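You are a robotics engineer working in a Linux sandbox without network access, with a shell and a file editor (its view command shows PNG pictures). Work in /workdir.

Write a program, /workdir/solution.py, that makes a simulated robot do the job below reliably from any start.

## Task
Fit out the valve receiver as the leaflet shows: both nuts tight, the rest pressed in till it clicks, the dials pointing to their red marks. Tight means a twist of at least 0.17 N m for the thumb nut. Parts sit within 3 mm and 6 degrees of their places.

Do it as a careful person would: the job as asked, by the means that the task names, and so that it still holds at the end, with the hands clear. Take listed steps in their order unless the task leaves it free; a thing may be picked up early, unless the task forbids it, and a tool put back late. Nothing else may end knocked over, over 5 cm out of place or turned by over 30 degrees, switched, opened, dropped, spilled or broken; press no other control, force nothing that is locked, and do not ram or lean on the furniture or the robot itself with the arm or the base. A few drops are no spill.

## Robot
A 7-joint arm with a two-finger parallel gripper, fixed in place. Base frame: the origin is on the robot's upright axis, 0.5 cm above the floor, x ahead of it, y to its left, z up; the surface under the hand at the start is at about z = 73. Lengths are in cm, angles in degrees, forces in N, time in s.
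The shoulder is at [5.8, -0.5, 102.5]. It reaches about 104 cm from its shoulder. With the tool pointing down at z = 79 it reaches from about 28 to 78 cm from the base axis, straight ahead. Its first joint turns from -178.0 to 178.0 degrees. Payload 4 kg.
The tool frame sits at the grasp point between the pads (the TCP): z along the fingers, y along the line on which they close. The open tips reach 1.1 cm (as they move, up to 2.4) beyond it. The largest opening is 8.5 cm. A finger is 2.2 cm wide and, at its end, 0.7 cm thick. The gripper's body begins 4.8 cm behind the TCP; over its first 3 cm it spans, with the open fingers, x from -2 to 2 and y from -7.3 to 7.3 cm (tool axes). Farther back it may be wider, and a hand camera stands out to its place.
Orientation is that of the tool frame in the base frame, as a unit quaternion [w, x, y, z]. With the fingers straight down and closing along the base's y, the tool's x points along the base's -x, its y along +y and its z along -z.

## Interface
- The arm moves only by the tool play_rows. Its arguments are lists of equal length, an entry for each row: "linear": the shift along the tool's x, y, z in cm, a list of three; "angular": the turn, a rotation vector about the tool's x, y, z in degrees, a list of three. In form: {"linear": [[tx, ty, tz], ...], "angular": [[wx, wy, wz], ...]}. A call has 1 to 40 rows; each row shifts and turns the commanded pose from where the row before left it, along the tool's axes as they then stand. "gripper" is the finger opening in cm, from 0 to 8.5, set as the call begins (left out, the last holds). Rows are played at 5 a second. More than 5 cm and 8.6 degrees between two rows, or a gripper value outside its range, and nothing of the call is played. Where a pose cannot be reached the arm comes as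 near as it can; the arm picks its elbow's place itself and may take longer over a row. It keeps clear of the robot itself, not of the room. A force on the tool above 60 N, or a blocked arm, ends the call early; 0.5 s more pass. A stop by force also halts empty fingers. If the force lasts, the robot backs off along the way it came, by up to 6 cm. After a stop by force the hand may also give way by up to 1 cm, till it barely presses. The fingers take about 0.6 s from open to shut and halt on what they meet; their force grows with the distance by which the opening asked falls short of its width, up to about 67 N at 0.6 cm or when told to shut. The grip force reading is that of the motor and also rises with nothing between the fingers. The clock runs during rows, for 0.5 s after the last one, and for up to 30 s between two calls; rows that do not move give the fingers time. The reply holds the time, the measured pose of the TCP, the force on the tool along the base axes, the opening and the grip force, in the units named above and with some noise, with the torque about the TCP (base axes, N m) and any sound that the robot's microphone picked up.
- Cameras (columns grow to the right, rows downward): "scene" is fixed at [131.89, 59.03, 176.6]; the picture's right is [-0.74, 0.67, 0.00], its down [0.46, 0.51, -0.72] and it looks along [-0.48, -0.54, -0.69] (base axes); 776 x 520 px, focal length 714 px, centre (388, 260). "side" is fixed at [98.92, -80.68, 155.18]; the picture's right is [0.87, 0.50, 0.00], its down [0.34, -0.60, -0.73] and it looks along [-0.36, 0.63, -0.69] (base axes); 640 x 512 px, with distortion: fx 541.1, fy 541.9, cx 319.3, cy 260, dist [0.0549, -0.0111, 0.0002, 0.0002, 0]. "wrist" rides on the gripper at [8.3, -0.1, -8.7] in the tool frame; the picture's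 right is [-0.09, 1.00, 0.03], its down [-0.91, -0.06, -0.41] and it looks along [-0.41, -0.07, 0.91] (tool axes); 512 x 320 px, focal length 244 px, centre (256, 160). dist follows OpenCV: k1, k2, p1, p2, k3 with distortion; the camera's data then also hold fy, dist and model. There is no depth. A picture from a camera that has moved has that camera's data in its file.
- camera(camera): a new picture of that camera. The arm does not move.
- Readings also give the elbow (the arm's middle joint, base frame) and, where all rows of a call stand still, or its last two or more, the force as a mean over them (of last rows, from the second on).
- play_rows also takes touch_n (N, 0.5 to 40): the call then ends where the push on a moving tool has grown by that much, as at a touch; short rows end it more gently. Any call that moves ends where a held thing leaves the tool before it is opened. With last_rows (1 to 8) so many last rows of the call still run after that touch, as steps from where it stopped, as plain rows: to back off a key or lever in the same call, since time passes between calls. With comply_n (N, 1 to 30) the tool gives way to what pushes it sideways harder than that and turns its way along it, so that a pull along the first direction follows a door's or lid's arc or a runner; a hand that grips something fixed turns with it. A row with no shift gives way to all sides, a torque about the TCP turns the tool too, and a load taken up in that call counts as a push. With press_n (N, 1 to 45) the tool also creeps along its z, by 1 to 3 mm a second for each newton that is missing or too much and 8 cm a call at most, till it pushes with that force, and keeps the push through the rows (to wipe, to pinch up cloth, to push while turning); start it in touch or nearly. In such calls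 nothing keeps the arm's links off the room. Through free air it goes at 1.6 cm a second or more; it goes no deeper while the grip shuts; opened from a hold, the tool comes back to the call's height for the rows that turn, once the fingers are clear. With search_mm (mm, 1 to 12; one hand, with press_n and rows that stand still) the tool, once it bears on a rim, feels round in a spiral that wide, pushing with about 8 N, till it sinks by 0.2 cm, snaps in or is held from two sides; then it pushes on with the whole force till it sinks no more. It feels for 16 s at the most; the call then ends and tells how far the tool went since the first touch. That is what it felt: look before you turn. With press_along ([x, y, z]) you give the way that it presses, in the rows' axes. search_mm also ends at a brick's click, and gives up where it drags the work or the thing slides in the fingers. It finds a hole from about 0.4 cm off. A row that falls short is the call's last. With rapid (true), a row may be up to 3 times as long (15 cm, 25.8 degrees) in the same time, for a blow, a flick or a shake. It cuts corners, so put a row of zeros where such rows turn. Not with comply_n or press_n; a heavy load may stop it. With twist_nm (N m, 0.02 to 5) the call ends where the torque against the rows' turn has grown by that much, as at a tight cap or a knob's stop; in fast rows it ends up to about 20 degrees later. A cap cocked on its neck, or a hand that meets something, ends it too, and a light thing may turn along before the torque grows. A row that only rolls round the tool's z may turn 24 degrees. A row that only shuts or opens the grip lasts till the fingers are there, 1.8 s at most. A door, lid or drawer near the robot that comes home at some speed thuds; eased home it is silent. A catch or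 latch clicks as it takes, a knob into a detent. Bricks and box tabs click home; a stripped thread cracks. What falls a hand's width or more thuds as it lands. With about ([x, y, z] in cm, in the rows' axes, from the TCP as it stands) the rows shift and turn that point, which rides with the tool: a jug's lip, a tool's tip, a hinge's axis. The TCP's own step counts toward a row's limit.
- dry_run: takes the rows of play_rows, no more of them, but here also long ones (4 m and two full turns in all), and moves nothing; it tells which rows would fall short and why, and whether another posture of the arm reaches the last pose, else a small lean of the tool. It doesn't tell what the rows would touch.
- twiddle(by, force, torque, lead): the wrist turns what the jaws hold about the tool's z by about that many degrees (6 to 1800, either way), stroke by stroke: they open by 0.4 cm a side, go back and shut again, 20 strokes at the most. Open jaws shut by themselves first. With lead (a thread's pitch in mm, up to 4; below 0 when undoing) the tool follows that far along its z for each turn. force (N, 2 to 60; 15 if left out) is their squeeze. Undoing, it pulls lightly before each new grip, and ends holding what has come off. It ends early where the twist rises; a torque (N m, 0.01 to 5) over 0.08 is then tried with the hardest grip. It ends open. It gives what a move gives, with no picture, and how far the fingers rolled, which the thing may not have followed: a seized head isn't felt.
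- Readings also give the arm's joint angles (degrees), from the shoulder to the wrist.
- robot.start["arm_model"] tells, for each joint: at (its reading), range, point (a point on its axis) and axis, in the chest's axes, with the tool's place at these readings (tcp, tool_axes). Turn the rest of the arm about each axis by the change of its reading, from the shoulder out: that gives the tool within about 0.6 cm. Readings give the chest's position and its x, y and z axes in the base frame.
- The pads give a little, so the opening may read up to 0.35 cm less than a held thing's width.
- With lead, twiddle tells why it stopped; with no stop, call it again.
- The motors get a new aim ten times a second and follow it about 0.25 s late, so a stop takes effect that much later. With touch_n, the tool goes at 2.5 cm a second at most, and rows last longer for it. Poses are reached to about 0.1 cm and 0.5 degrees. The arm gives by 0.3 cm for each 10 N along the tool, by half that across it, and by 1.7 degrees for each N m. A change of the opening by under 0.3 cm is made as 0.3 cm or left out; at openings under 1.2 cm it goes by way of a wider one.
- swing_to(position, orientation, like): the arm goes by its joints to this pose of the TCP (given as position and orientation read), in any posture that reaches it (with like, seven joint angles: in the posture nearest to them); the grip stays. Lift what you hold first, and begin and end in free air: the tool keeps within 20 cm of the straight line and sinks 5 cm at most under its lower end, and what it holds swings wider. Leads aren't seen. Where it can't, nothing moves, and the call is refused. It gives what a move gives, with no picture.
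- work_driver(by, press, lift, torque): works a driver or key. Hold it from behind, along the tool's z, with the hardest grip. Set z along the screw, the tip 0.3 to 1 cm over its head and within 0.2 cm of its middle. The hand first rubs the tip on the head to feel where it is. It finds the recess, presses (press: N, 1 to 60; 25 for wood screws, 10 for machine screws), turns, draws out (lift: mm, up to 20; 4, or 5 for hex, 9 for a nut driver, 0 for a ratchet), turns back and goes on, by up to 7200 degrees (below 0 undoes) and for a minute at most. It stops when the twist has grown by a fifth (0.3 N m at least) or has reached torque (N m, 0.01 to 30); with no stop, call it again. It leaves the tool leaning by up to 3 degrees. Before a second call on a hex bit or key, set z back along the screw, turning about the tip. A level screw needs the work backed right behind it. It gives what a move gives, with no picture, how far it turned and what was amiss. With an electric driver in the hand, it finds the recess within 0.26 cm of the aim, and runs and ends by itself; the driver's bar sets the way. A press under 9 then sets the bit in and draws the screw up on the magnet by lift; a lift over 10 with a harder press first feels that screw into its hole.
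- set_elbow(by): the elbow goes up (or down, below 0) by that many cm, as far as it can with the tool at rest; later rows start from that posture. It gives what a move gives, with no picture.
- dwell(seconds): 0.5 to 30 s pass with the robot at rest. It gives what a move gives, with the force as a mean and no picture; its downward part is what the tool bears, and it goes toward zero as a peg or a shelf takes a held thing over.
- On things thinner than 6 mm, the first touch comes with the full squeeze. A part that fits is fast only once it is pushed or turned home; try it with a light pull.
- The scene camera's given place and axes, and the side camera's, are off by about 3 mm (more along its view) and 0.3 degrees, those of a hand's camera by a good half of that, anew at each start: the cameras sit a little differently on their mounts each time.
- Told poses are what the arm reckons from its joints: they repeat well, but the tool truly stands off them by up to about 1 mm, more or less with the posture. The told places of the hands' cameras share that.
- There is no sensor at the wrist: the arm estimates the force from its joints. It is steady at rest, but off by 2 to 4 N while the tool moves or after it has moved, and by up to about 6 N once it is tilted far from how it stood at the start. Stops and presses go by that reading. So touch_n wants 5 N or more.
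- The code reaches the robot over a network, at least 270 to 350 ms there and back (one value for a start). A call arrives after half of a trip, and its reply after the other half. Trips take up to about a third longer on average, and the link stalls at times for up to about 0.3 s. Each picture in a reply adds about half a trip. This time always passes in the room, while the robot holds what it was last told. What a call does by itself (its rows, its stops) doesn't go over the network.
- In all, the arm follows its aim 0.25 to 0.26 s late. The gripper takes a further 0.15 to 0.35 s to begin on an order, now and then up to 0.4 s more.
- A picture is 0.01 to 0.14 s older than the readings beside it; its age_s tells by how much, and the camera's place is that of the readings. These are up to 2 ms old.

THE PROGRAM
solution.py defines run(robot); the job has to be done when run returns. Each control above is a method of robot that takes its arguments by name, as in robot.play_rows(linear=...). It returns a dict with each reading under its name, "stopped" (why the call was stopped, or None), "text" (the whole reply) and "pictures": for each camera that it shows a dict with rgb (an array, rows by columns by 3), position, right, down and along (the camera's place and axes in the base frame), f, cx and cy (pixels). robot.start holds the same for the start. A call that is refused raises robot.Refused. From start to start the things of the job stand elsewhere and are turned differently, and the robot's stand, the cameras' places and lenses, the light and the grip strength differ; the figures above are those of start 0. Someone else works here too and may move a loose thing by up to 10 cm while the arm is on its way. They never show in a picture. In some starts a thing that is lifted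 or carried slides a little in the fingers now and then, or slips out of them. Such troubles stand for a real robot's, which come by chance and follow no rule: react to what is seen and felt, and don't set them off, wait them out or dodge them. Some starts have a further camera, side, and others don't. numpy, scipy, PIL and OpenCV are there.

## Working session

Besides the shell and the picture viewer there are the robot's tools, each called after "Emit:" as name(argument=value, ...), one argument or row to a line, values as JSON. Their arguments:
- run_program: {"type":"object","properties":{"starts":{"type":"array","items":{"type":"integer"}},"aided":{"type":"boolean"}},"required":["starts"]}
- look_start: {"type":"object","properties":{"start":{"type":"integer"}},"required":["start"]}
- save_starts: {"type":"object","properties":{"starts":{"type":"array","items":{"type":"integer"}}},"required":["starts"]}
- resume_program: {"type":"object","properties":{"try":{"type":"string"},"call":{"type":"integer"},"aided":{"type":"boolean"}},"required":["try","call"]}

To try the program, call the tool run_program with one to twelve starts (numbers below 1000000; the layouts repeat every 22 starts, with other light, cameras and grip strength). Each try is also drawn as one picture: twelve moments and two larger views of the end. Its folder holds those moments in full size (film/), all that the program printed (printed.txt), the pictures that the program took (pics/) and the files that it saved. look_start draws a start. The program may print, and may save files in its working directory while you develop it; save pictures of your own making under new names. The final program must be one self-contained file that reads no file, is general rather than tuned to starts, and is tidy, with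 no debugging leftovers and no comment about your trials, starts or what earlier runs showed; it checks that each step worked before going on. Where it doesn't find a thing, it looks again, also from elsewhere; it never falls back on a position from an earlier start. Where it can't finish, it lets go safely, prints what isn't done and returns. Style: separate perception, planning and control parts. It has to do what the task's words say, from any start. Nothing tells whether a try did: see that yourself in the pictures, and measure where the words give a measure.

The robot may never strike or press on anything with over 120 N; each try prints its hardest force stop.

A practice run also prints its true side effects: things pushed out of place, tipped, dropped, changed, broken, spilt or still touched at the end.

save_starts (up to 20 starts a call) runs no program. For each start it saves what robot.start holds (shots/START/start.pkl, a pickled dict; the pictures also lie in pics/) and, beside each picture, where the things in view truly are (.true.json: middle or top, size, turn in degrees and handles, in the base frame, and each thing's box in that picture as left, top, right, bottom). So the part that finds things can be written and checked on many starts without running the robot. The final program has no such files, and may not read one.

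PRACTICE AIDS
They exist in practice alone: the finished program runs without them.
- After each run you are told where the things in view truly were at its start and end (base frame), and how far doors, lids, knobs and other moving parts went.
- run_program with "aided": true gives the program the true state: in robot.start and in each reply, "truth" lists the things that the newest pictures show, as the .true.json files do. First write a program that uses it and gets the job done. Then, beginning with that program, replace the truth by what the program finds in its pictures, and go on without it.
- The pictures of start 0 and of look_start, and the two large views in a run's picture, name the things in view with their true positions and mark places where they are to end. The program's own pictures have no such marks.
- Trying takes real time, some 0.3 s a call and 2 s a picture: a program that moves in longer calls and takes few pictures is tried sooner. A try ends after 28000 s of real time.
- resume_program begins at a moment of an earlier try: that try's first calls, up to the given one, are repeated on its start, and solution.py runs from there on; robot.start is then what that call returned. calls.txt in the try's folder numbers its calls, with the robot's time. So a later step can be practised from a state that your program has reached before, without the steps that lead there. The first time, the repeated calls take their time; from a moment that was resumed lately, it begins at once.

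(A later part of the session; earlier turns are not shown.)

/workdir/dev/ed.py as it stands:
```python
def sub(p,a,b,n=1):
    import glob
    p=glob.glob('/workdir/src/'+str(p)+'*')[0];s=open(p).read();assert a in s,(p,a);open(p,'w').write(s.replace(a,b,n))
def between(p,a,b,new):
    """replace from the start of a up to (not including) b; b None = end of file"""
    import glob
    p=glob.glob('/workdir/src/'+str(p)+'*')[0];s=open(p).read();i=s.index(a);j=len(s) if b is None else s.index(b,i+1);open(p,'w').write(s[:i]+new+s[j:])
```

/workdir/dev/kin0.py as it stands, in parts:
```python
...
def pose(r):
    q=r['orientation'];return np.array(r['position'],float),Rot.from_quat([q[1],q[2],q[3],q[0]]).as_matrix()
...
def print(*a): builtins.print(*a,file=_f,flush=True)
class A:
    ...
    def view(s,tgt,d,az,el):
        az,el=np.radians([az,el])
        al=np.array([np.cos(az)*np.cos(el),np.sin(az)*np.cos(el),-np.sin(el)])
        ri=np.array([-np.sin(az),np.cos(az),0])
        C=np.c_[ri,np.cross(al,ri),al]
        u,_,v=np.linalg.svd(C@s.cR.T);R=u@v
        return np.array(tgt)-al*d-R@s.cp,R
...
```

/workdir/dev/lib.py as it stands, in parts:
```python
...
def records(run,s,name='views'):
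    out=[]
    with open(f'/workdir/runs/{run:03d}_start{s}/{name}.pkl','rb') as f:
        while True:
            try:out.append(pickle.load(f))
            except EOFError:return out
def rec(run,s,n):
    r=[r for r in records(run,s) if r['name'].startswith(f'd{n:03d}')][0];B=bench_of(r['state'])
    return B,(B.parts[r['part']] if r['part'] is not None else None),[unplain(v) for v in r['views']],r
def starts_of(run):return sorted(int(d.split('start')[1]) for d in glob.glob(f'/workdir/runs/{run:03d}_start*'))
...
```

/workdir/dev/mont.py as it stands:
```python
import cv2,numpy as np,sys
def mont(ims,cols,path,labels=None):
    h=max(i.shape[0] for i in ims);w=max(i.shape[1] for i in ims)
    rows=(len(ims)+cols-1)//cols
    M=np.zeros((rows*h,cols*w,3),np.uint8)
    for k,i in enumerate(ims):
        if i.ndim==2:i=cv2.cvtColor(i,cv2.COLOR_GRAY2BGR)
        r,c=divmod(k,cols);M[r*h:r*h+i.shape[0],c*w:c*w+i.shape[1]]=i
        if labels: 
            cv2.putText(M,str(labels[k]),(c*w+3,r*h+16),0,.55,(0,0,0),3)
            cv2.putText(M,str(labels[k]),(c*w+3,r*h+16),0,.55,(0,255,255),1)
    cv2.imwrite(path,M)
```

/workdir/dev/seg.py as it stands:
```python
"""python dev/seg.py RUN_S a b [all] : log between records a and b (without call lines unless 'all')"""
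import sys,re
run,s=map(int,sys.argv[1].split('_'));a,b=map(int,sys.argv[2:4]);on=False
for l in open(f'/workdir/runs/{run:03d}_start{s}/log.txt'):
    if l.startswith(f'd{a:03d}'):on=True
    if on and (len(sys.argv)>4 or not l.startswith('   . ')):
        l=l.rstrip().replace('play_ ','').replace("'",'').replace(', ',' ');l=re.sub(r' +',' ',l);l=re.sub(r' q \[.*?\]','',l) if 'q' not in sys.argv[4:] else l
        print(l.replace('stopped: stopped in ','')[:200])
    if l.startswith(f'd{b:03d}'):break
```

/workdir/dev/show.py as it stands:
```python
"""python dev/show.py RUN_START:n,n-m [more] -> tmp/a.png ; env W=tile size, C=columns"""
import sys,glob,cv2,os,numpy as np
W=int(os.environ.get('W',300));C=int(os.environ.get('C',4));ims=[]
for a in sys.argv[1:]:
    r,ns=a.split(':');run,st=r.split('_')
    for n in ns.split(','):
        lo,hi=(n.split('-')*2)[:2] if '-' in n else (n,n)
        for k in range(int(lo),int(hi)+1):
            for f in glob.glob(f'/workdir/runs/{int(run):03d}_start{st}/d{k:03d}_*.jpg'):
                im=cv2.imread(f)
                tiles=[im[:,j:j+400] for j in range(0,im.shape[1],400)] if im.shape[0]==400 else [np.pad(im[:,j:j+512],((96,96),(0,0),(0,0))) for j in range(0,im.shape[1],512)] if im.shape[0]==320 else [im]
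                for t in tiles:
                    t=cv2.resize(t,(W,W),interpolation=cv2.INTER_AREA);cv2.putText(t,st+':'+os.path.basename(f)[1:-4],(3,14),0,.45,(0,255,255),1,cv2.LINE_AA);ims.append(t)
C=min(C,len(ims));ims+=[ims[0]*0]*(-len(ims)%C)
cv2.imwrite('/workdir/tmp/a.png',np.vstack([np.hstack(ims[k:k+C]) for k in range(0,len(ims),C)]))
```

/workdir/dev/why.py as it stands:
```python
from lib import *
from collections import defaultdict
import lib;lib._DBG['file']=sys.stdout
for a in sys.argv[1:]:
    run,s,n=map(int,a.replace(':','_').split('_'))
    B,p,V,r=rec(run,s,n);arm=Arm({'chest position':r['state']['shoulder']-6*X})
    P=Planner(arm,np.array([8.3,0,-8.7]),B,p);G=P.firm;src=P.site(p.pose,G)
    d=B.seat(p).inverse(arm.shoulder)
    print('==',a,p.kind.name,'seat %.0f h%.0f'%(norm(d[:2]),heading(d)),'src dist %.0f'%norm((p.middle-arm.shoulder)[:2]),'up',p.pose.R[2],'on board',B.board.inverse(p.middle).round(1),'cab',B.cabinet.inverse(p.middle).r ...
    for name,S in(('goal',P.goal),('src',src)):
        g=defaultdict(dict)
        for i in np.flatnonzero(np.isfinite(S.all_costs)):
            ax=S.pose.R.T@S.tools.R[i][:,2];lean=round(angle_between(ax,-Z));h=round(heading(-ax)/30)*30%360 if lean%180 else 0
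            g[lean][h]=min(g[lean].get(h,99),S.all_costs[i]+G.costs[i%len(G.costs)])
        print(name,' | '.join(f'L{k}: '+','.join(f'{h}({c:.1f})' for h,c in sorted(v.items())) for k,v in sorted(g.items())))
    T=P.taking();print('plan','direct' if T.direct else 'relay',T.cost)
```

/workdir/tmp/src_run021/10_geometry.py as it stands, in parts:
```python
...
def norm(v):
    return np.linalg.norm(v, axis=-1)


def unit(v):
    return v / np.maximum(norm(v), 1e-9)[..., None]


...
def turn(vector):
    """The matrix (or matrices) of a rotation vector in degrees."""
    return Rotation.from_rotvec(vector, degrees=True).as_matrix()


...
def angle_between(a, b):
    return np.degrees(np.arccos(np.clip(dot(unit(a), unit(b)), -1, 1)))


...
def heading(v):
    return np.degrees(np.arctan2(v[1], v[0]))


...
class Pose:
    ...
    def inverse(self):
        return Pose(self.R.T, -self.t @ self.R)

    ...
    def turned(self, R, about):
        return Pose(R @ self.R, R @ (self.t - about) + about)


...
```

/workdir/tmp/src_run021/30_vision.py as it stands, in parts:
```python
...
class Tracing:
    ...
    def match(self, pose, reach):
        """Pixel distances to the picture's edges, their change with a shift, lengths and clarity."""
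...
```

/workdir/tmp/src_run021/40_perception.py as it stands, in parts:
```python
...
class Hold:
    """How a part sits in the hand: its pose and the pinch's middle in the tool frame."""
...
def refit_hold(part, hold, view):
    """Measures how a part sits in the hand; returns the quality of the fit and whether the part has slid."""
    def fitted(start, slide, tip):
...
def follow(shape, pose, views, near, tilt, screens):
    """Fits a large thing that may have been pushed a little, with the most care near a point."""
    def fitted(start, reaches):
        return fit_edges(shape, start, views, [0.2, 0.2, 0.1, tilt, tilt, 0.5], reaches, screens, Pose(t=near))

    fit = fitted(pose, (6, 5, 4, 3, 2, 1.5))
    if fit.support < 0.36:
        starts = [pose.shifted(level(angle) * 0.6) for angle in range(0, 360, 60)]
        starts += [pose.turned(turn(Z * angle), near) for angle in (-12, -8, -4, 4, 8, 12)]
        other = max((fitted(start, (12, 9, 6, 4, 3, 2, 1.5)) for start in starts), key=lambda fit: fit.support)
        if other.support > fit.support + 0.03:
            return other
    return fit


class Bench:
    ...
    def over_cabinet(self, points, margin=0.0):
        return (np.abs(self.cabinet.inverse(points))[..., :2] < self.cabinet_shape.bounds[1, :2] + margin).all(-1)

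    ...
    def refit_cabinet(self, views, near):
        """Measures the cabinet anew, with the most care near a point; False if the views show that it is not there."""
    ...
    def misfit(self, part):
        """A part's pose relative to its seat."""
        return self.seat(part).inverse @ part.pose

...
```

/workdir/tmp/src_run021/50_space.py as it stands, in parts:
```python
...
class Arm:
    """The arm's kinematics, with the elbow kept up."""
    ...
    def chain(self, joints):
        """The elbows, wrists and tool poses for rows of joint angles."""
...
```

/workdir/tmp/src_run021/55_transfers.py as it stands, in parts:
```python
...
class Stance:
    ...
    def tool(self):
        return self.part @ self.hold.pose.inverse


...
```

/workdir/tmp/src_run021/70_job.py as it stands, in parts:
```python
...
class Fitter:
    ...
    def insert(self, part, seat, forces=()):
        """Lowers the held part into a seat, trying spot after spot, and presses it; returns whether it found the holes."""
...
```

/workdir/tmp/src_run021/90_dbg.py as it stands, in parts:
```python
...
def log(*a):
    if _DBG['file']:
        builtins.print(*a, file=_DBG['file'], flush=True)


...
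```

View /workdir/tmp/a.png

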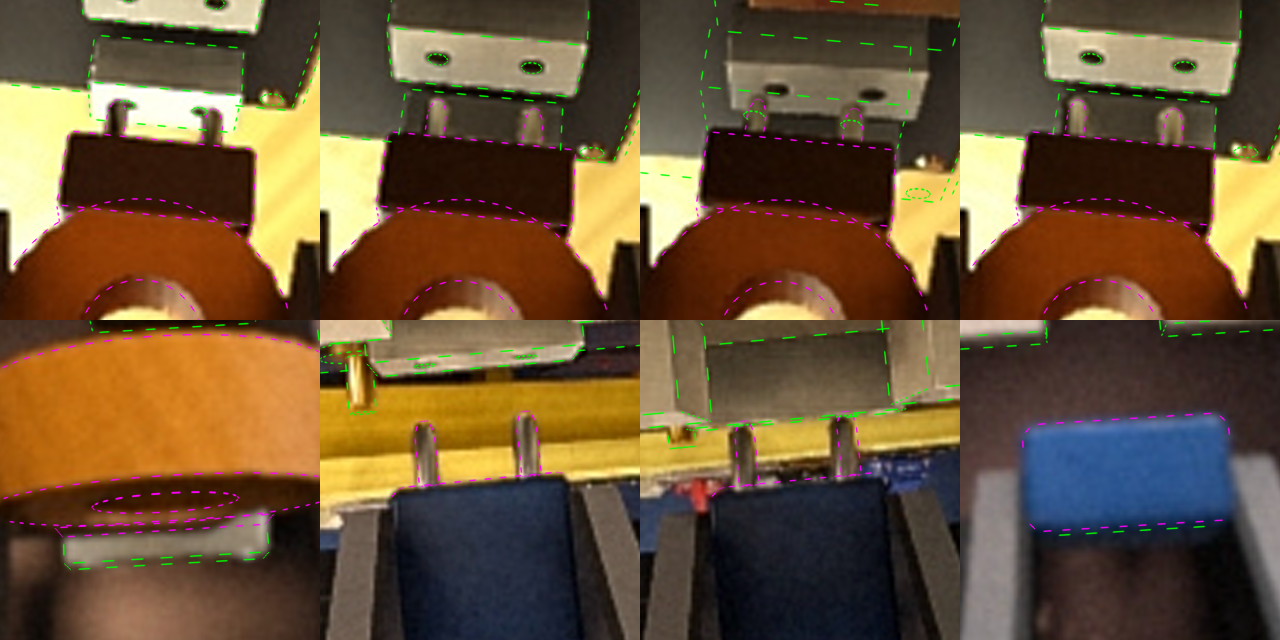

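```bash
cd /workdir; python - <<'EOF'
import sys; sys.path.insert(0,'dev')
from ed import *
sub('40','''    """Fits a large thing that may have been pushed a little, with the most care near a point."""''','''    """Fits a large thing that may have been pushed or rocked a little, with the most care near a point."""''')
sub('40','''        other = max((fitted(start, (12, 9, 6, 4, 3, 2, 1.5))''','''        starts += [pose.turned(turn(unit(np.cross(Z, near - pose.t)) * angle), pose(Z * shape.bounds[0]))
                   for angle in (-3, -1.5, 1.5, 3) if tilt > 0.1]
        other = max((fitted(start, (12, 9, 6, 4, 3, 2, 1.5))''')
EOF
cd dev; sed -n 1,200p lib.py | grep -n "def " ; cat > stuck.py <<'EOF'
from lib import *
import re,glob
num=lambda s:[float(x) for x in re.findall(r'-?\d+\.?\d*(?:e-?\d+)?',s)]
run=int(sys.argv[1]);out=[]
for f in sorted(glob.glob(f'/workdir/runs/{run:03d}_start*/log.txt')):
    s=int(f.split('start')[1].split('/')[0]);info={};cur=None
    for l in open(f):
        if l.startswith('plan'): contact=num(l.split('[')[1].split(']')[0])
        elif l.startswith('poke'):
            last=num(l)
            if cur: cur['last']=last;cur['n']+=1
        elif re.match(r'd\d+_stuck',l): cur=info[int(l[1:4])]=dict(contact=contact,first=last,n=1,ok=False)
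        elif l.startswith('CLICK') and cur: cur['ok']=True;cur=None
        elif re.match(r'd\d+_seat|NO CLICK',l): cur=None
    for r in records(run,s):
        n=int(r['name'][1:4])
        if n not in info or (s==37 and n>125): continue
        I=info[n];B,p,V,r=rec(run,s,n);view=V[0]
        if not B.over_cabinet(p.pose.t): continue
        seat=B.seat(p);old=p.pose
        hp=view.tool.inverse@p.pose;hold=Hold(hp,np.array(I['contact']),view.opening,0,hp)
        q,slid=refit_hold(p,hold,view);B.refit_cabinet([view],seat.t)
        sight=unit((seat.t-view.camera.t)@seat.R);M=turn(Z*heading(sight))
        foot=Z*p.shape.bounds[0];mis=B.misfit(p)
        seen=(mis(foot)-foot-Z*p.depth)@M
        al=lambda h:np.clip(h*sight[2]*norm(sight[:2])/(sight[2]**2+.06),-.5,.5)
        reached=np.array(I['first'][6:9])
        hole=reached[:2]-seen[:2]+[al(seen[2]),0]
        got=np.array(I['last'][6:8]) if I['ok'] else np.full(2,np.nan)
        out.append((got-hole,got-[al(I['first'][5]),0]))
        print(s,n,p.kind.name[:6],'q%.1f'%q,'S'*bool(slid),'tip%.0f'%angle_between(mis.axis,Z),'el%.0f'%I['first'][9],'n',I['n'],'seen',seen,'hole',hole,'got',got if I['ok'] else '-',flush=True)
o=np.array(out);print('new',np.nanmedian(o[:,0],0),np.nanstd(o[:,0],0),'old',np.nanmedian(o[:,1],0),np.nanstd(o[:,1],0))
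EOF
(python stuck.py 18 > ../tmp/s18.txt &  python stuck.py 21 > ../tmp/s21.txt; wait); tail -qn1 ../tmp/s18.txt ../tmp/s21.txt; wc -l ../tmp/s18.txt ../tmp/s21.txt; grep -hv " n 2 " ../tmp/s18.txt ../tmp/s21.txt | tr -s ' '
```

```text
9:def draw(view,items,k=2,centre=None,half=None,out=None,dots=False):
20:def tool_of(r):
22:def told_mount(s):
25:def load(s,run='00[56]'):
33:def param_fit(fn,par,inst,free=None,reaches=(3,2,2,1.5,1.5,1.2,1.2),scale_sd=1e-4,spacing=.25,damp=.15):
42:        def hid(p,e): sh._last=oh(p,e);return sh._last
66:def bench(s):
72:def unplain(d):
76:def bench_of(d):
81:def records(run,s,name='views'):
87:def rec(run,s,n):
90:def starts_of(run):return sorted(int(d.split('start')[1]) for d in glob.glob(f'/workdir/runs/{run:03d}_start*'))
91:def sheet(ims,C=6,path='/workdir/tmp/a.png'):
94:def tag(im,text):
96:def key_of(kind):return {'orange coil':'orange','green coil':'green','pilot light':'pilot','thumb nut':'nut'}.get(kind.name,kind.name)
new [-0.02  0.  ] [0.14 0.06] old [-0.    0.01] [0.12 0.07]
new [ 0. -0.] [0.18 0.08] old [-0.03  0.  ] [0.13 0.05]
   62 ../tmp/s18.txt
   54 ../tmp/s21.txt
  116 total
0 166 silver q0.8 tip1 el55 n 5 seen [-0.01 0.04 0.08] hole [0.02 0. ] got [-0.03 0.05]
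10 92 orange q0.5 tip2 el15 n 4 seen [-0.09 -0.02 0.1 ] hole [0. 0.04] got [-0.35 -0.02]
10 120 silver q0.5 tip0 el35 n 14 seen [-0.05 0.09 0.19] hole [-0.2 0.01] got -
10 123 silver q0.6 tip1 el34 n 9 seen [-0.01 0.07 0.17] hole [-0.26 -0.03] got [-0.07 -0.01]
11 109 silver q0.8 tip1 el25 n 3 seen [ 0.08 -0.06 0.15] hole [-0.25 -0.01] got [-0.15 -0.3 ]
12 50 dial q0.3 tip1 el56 n 6 seen [ 0.05 -0.04 0.01] hole [-0.02 -0.02] got [-0.23 -0.06]
16 85 gold v q0.8 tip1 el55 n 14 seen [ 0.02 -0.03 0.1 ] hole [-0. -0.03] got -
16 88 gold v q0.7 tip0 el53 n 12 seen [0.03 0.03 0.13] hole [-0.01 -0.03] got [0.1 0.02]
16 110 silver q0.5 tip1 el38 n 3 seen [0.05 0.13 0.21] hole [-0.22 -0.04] got [-0.17 -0.04]
16 117 horn q0.5 tip3 el88 n 14 seen [-0.02 -0.05 0.04] hole [0.04 0.24] got -
17 49 conden q0.7 tip4 el87 n 14 seen [0.1 0.07 0.11] hole [-0.2 0.23] got -
17 132 conden q0.0 tip0 el4 n 5 seen [-0.03 0.11 0.13] hole [-0.04 -0.1 ] got -
18 85 green q0.2 tip1 el64 n 5 seen [-0.09 -0.05 0.07] hole [ 0.1 -0.03] got [-0.16 -0.05]
18 104 red va q0.6 tip1 el43 n 11 seen [-0.09 -0.09 0.12] hole [-0.09 -0.07] got [ 0.17 -0.12]
19 57 dial q0.4 tip0 el58 n 3 seen [-0.02 0.09 0.02] hole [-0.04 -0.04] got [-0.06 -0.12]
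19 65 dial q0.3 tip0 el47 n 3 seen [-0.04 -0.02 0.05] hole [-0.05 0.03] got [-0.2 -0.01]
20 33 conden q0.0 tip1 el3 n 14 seen [ 0.2 -0.07 -0.06] hole [-0.12 0.05] got -
20 36 conden q0.1 tip5 el6 n 14 seen [ 0.33 -0.05 -0.05] hole [-0.14 -0.01] got -
43 68 dial q0.4 tip1 el38 n 3 seen [ 0.09 -0.03 -0.04] hole [-0.02 0.01] got [-0.12 0.05]
43 92 green q0.2 tip3 el63 n 9 seen [0.32 0.06 0.23] hole [-0.44 -0.04] got [-0.33 -0.04]
5 36 conden q0.3 tip0 el23 n 3 seen [-0.02 0.04 0.07] hole [-0.08 -0. ] got [-0.14 0.04]
8 36 conden q-0.0 tip3 el13 n 3 seen [0.12 0.02 0.02] hole [-0.19 -0.02] got [-0.12 0.01]
8 70 pilot q0.1 tip2 el13 n 8 seen [-0.06 -0.07 0.06] hole [-0.02 0.08] got -
8 86 orange q0.8 tip1 el83 n 14 seen [ 0.12 -0.08 0.09] hole [-0. 0.02] got -
8 89 orange q0.6 tip1 el85 n 14 seen [0.11 0.03 0.08] hole [-0.02 -0.01] got -
8 106 green q0.3 tip1 el63 n 14 seen [-0.07 -0.05 0.01] hole [-0. 0.03] got -
new [-0.02 0. ] [0.14 0.06] old [-0. 0.01] [0.12 0.07]
22 24 thumb q0.4 tip2 el78 n 3 seen [-0.09 0.09 0.16] hole [ 0.02 -0.02] got -
22 100 silver q0.6 tip0 el41 n 5 seen [-0.05 0.01 -0.38] hole [ 0.54 -0. ] got [0.08 0.02]
23 54 dial q0.5 tip1 el47 n 5 seen [-0.01 -0.08 0. ] hole [-0.01 0.06] got [-0.17 -0.01]
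23 72 pilot q0.2 tip1 el24 n 6 seen [-0.03 0.01 0.09] hole [-0.18 -0.03] got [-0.18 -0.07]
23 88 green q0.6 tip1 el59 n 7 seen [ 0.03 -0.02 0.34] hole [-0.39 0.02] got -
23 107 green q0.5 tip1 el59 n 7 seen [-0.02 -0.06 0.28] hole [-0.31 0.02] got -
23 116 green q0.2 tip2 el64 n 5 seen [0.12 0.11 0.27] hole [-0.22 -0.09] got [-0.18 0.16]
26 15 thumb q0.3 tip1 el67 n 3 seen [-0.19 0.17 0.07] hole [ 0.17 -0.21] got -
26 95 green q0.3 tip2 el83 n 3 seen [ 0.27 -0.06 0.72] hole [-0.29 -0.07] got [-0.3 -0.07]
35 44 conden q0.3 tip2 el4 n 6 seen [-0.01 -0.06 0.02] hole [-0.08 0.07] got [ 0.29 -0.02]
37 71 dial q0.2 tip5 el56 n 4 seen [ 0.11 -0.11 -0.02] hole [-0.15 0.03] got [-0.08 0.06]
37 89 green q0.2 tip1 el61 n 9 seen [-0.2 -0.01 0.92] hole [-0.62 0.04] got [-0.6 0.04]
37 120 red va q0.1 tip2 el42 n 14 seen [0.21 0.05 0.78] hole [-0.62 0.06] got [-0.17 -0.01]
39 92 pilot q0.0 tip2 el37 n 6 seen [-0.16 -0.02 0.06] hole [ 0.01 -0.02] got [0.08 0.03]
39 99 orange q0.5 tip2 el30 n 14 seen [ 0.01 -0.26 0.12] hole [-0.16 0.3 ] got -
39 102 orange q0.5 tip3 el31 n 14 seen [-0.01 -0.08 0.12] hole [-0.2 0.32] got -
39 108 orange q0.9 tip2 el81 n 14 seen [ 0.06 -0.24 0.15] hole [-0.09 0.32] got -
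39 111 orange q1.0 tip2 el80 n 14 seen [-0.01 -0.28 0.15] hole [-0.07 0.33] got -
53 46 conden q0.4 tip2 el22 n 4 seen [-0.05 -0.04 0.11] hole [-0.14 -0.01] got [-0.27 -0.02]
53 86 green q0.1 tip3 el63 n 5 seen [ 0.24 -0.23 0.08] hole [-0.29 0.19] got [-0.19 -0.13]
53 127 horn q-0.0 tip1 el60 n 3 seen [-0.04 0.11 0.1 ] hole [-0.07 0. ] got [ 0.08 -0.08]
new [ 0. -0.] [0.18 0.08] old [-0.03 0. ] [0.13 0.05]
```

```bash
cd /workdir/dev && cat > carry.py <<'EOF'
from lib import *
import re
num=lambda s:[float(x) for x in re.findall(r'-?\d+\.?\d*(?:e-?\d+)?',s)]
run=int(sys.argv[1]);rows=[]
for s in starts_of(run):
    B,p,V,r=rec(run,s,5);arm=Arm({'chest position':r['state']['shoulder']-6*X})
    o=B.board.inverse(B.table_outline);sides=ConvexHull(B.table_outline[:,:2]).equations
    held=False;q=None;t=0;mine=[]
    for l in open(f'/workdir/runs/{run:03d}_start{s}/log.txt'):
        if '_lifted' in l: held=True
        if l.startswith('=='): held=False;part=l[3:12]
        if ' q [' in l:
            q1=np.array(num(l.split(' q [')[1].split(']')[0]));t1=num(l)[1]
            if held and 'swing' in l:
                path=arm.chain(np.linspace(q,q1,21))[2].t
                edge=-(path[:,:2]@sides[:,:2].T+sides[:,2]).max(1)
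                row=(path[:,2].max()-B.table,edge.min(),min(edge[0],edge[-1]),norm(path-np.linspace(path[0],path[-1],21)).max(),t1-t,max(path[0,2],path[-1,2])-B.table);rows.append(row);mine.append(row)
                if 'left the tool' in l: print('  slip',s,part,'h %.0f edge %.0f'%(path[-1,2]-B.table,edge[-1]),'after %.1f s'%(t1-t))
            q,t=q1,t1
    print(s,'table',o.min(0)[:2].round(),o.max(0)[:2].round(),'edge<10:',sum(r[1]<10 for r in mine),'of',len(mine))
rows=np.array(rows);print('max h, edge, edge at ends, bulge, dur, h at ends\n',np.percentile(rows,[10,25,50,75,90],axis=0))
EOF
python carry.py 21; cd ..; W=420 C=3 python dev/show.py 21_51:116,120; python dev/seg.py 21_51 116 120 all | grep -v "relay\|swing\|refit" | cut -c1-200 | grep -A7 rake | head -30; cd dev; python why.py 21_51:116 21_51:120 | cut -c1-300
```

```text
22 table [-56. -37.] [64. 32.] edge<10: 9 of 34
23 table [-56. -37.] [64. 32.] edge<10: 2 of 34
  slip 24 condenser h 11 edge 31 after 2.6 s
24 table [-55. -37.] [63. 32.] edge<10: 4 of 30
25 table [-55. -36.] [63. 32.] edge<10: 3 of 27
26 table [-55. -36.] [63. 32.] edge<10: 5 of 22
  slip 28 orange co h 26 edge 20 after 5.9 s
28 table [-59. -37.] [64. 32.] edge<10: 0 of 16
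35 table [-55. -36.] [63. 32.] edge<10: 5 of 27
36 table [-55. -37.] [63. 32.] edge<10: 5 of 29
  slip 37 condenser h 19 edge 25 after 1.8 s
  slip 37 dial atte h 13 edge 29 after 3.1 s
37 table [-55. -36.] [64. 32.] edge<10: 0 of 48
39 table [-66. -42.] [69. 35.] edge<10: 0 of 56
51 table [-55. -37.] [64. 32.] edge<10: 0 of 34
  slip 53 orange co h 14 edge 29 after 2.7 s
53 table [-56. -37.] [63. 32.] edge<10: 1 of 35
max h, edge, edge at ends, bulge, dur, h at ends
 [[14.94 11.73 12.1   0.52  2.5  14.91]
 [16.39 15.94 16.    1.06  3.2  16.26]
 [20.15 21.56 21.56  2.25  4.3  20.13]
 [24.57 25.98 26.12  4.1   6.6  24.57]
 [28.91 29.48 30.09  7.21  9.38 28.91]]
!rake [ 0.35 -1.97 0. ]
 . 903 2111.0 {n: 2 d: [0.0 0.0 0.0] gripper: 0.0} p [80.3 52.73 80.13] F [0.07 0.79 1.06] T [-0.02 0.13 -0.38] g 0.0 54.2
 . 904 2112.6 {n: 3 d: [2.21 3.92 -3.97]} p [80.3 52.72 86.07] F [-0.3 1.7 -0.2] T [-0.13 0.14 -0.5] g 0.0 54.0
 . 906 2120.6 {n: 7 d: [-4.61 2.63 2.82] touch_n: 12} p [85.87 56.2 79.58] F [0.2 2.3 3.0] T [-0.3 0.42 -0.43] g 0.0 54.2
 . 907 2123.0 {n: 8 d: [-2.32 1.33 1.43] touch_n: 7} p [85.86 56.17 76.42] F [-0.3 0.8 1.5] T [-0.28 0.14 -0.58] g 0.0 54.7
 . 908 2125.3 {n: 7 d: [0.76 1.7 -0.63] touch_n: 10} p [86.27 54.25 76.64] F [0.3 2.6 1.6] T [-0.31 0.25 -0.58] g 0.0 54.2
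 . 909 2127.0 {n: 4 d: [2.29 -1.32 -1.41]} p [86.23 54.27 79.47] F [0.7 2.5 2.1] T [-0.1 0.27 -0.63] g 0.0 54.7
TROUBLE there is no way to take it
--
!rake [ 0.35 -1.97 0. ]
 . 922 2171.3 {n: 2 d: [0.0 0.0 0.0] gripper: 0.0} p [80.62 50.69 80.03] F [-0.12 1.1 1.26] T [0.09 0.06 -0.43] g 0.0 47.8
 . 923 2172.8 {n: 3 d: [2.2 3.96 -3.94]} p [80.61 50.66 85.97] F [0.8 1.1 -0.3] T [-0.07 0.23 -0.61] g 0.0 48.0
 . 925 2180.8 {n: 6 d: [-4.5 2.65 2.82] touch_n: 12} p [86.18 55.66 79.58] F [-0.3 2.4 1.9] T [-0.25 0.34 -0.83] g 0.0 48.2
 . 926 2183.4 {n: 8 d: [-2.37 1.33 1.38] touch_n: 7} p [86.03 55.71 76.53] F [0.1 2.4 1.5] T [-0.33 0.27 -0.6] g 0.0 47.7
 . 927 2185.7 {n: 7 d: [0.74 1.85 -0.56] touch_n: 10} p [86.49 53.68 76.61] F [0.7 1.9 2.7] T [-0.22 0.58 -0.61] g 0.0 47.8
 . 928 2187.3 {n: 4 d: [2.29 -1.33 -1.42]} p [86.51 53.72 79.5] F [0.1 1.5 2.6] T [-0.39 0.4 -0.48] g 0.0 47.8
TROUBLE there is no way to take it
--
!rake [-0.35 -1.97 0. ]
 . 941 2230.6 {n: 2 d: [0.0 0.0 0.0] gripper: 0.0} p [80.91 50.14 80.12] F [0.14 1.2 0.82] T [-0.23 0.2 -0.57] g 0.0 51.2
 . 942 2232.3 {n: 3 d: [2.19 3.93 -3.97]} p [80.87 50.13 86.05] F [0.4 1.2 1.2] T [-0.19 0.3 -0.58] g 0.0 51.6
 . 944 2238.1 {n: 6 d: [-5.21 -0.01 2.75] touch_n: 12} p [88.56 55.26 79.47] F [-0.7 2.2 2.1] T [-0.33 0.24 -0.66] g 0.0 51.5
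 . 945 2240.6 {n: 8 d: [-2.78 0.0 1.47] touch_n: 7} p [88.54 55.26 76.69] F [-0.2 1.3 4.6] T [-0.33 0.43 -0.47] g 0.0 51.4
 . 946 2242.9 {n: 7 d: [-0.92 1.55 -0.96] touch_n: 10} p [88.25 53.44 76.7] F [-0.3 2.0 7.0] T [-0.23 0.27 -0.59] g 0.0 51.8
 . 947 2244.5 {n: 4 d: [2.65 -0.0 -1.41]} p [88.19 53.21 78.99] F [0.8 1.9 1.6] T [-0.23 0.34 -0.52] g 0.0 51.6
TROUBLE there is no way to take it
== 21_51:116 silver valve seat 51 h174 src dist 95 up [-0.45  0.89  0.07] on board [-28.6  25.3   0.9] cab [48.8  1.8 -5.7] relay 1.3
goal L0: 0(0.6) | L12: 0(0.5),30(0.5),60(1.1),90(2.2),120(1.2),150(0.6),180(0.7),210(0.6),240(1.4),270(1.7),300(0.5),330(0.5) | L24: 0(0.4),30(0.5),60(1.0),90(2.4),120(1.9),150(1.4),180(1.3),210(1.1),240(2.1),270(1.6),300(0.4),330(0.4) | L33: 0(3.3),30(0.5),60(0.9),90(2.2),120(2.5),150(2.0),180(1.7)
src 
   relay inf None None True
   relay inf None None False
plan direct inf
== 21_51:120 silver valve seat 51 h174 src dist 94 up [0.82 0.57 0.08] on board [-25.6  24.9   0.8] cab [46.9 -0.8 -5.7] relay 1.2
goal L0: 0(0.6) | L12: 0(0.5),30(0.5),60(0.6),90(1.7),120(1.4),150(0.6),180(0.7),210(0.6),240(1.2),270(2.2),300(0.9),330(0.5) | L24: 0(0.4),30(0.5),60(0.5),90(1.7),120(2.0),150(1.2),180(1.2),210(1.1),240(1.9),270(2.1),300(0.8),330(0.4) | L33: 0(3.5),30(0.5),60(0.6),90(1.8),120(2.9),150(2.2),180(2.0)
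src 
   relay inf None None True
   relay inf None None False
plan direct inf
```

View /workdir/tmp/a.png

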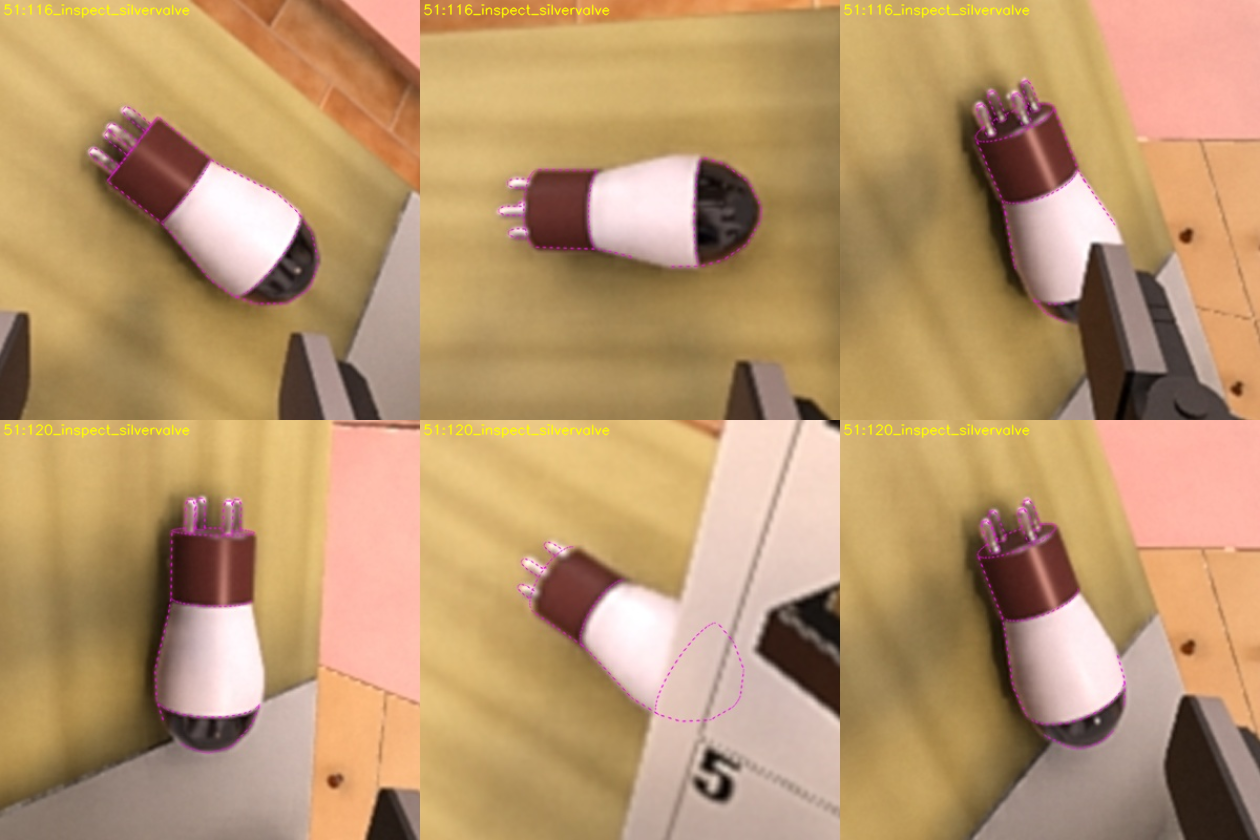

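```bash
cd /workdir; wc -l src/*.py; ls; ls dev
```

```text
   296 src/10_geometry.py
   233 src/20_models.py
   323 src/30_vision.py
   532 src/40_perception.py
   169 src/50_space.py
   379 src/55_transfers.py
    34 src/58_groping.py
   253 src/60_control.py
   129 src/65_scout.py
   328 src/70_job.py
   118 src/90_dbg.py
  2794 total
dev
pics
runs
shots
solution.py
src
start0
tmp
both.sh
brief.py
build.py
carry.py
clicks.py
colours.py
data.py
deflect.py
ed.py
errs.py
errs2.py
fitcab.py
fithorn.py
fitleaf.py
fitmat.py
fitparts.py
fitparts2.py
gather.py
horn1.py
horn2.py
horn3.py
kin0.py
lib.py
lint.py
mont.py
nutlog.py
pk.py
pk2.py
pokes.py
resume.py
seg.py
show.py
slides.py
stat1.py
stuck.py
swings.py
t1.py
t2.py
t3.py
t4.py
t5.py
testplan.py
testroll.py
testsurvey.py
track.py
v1.py
vroll.py
why.py
```

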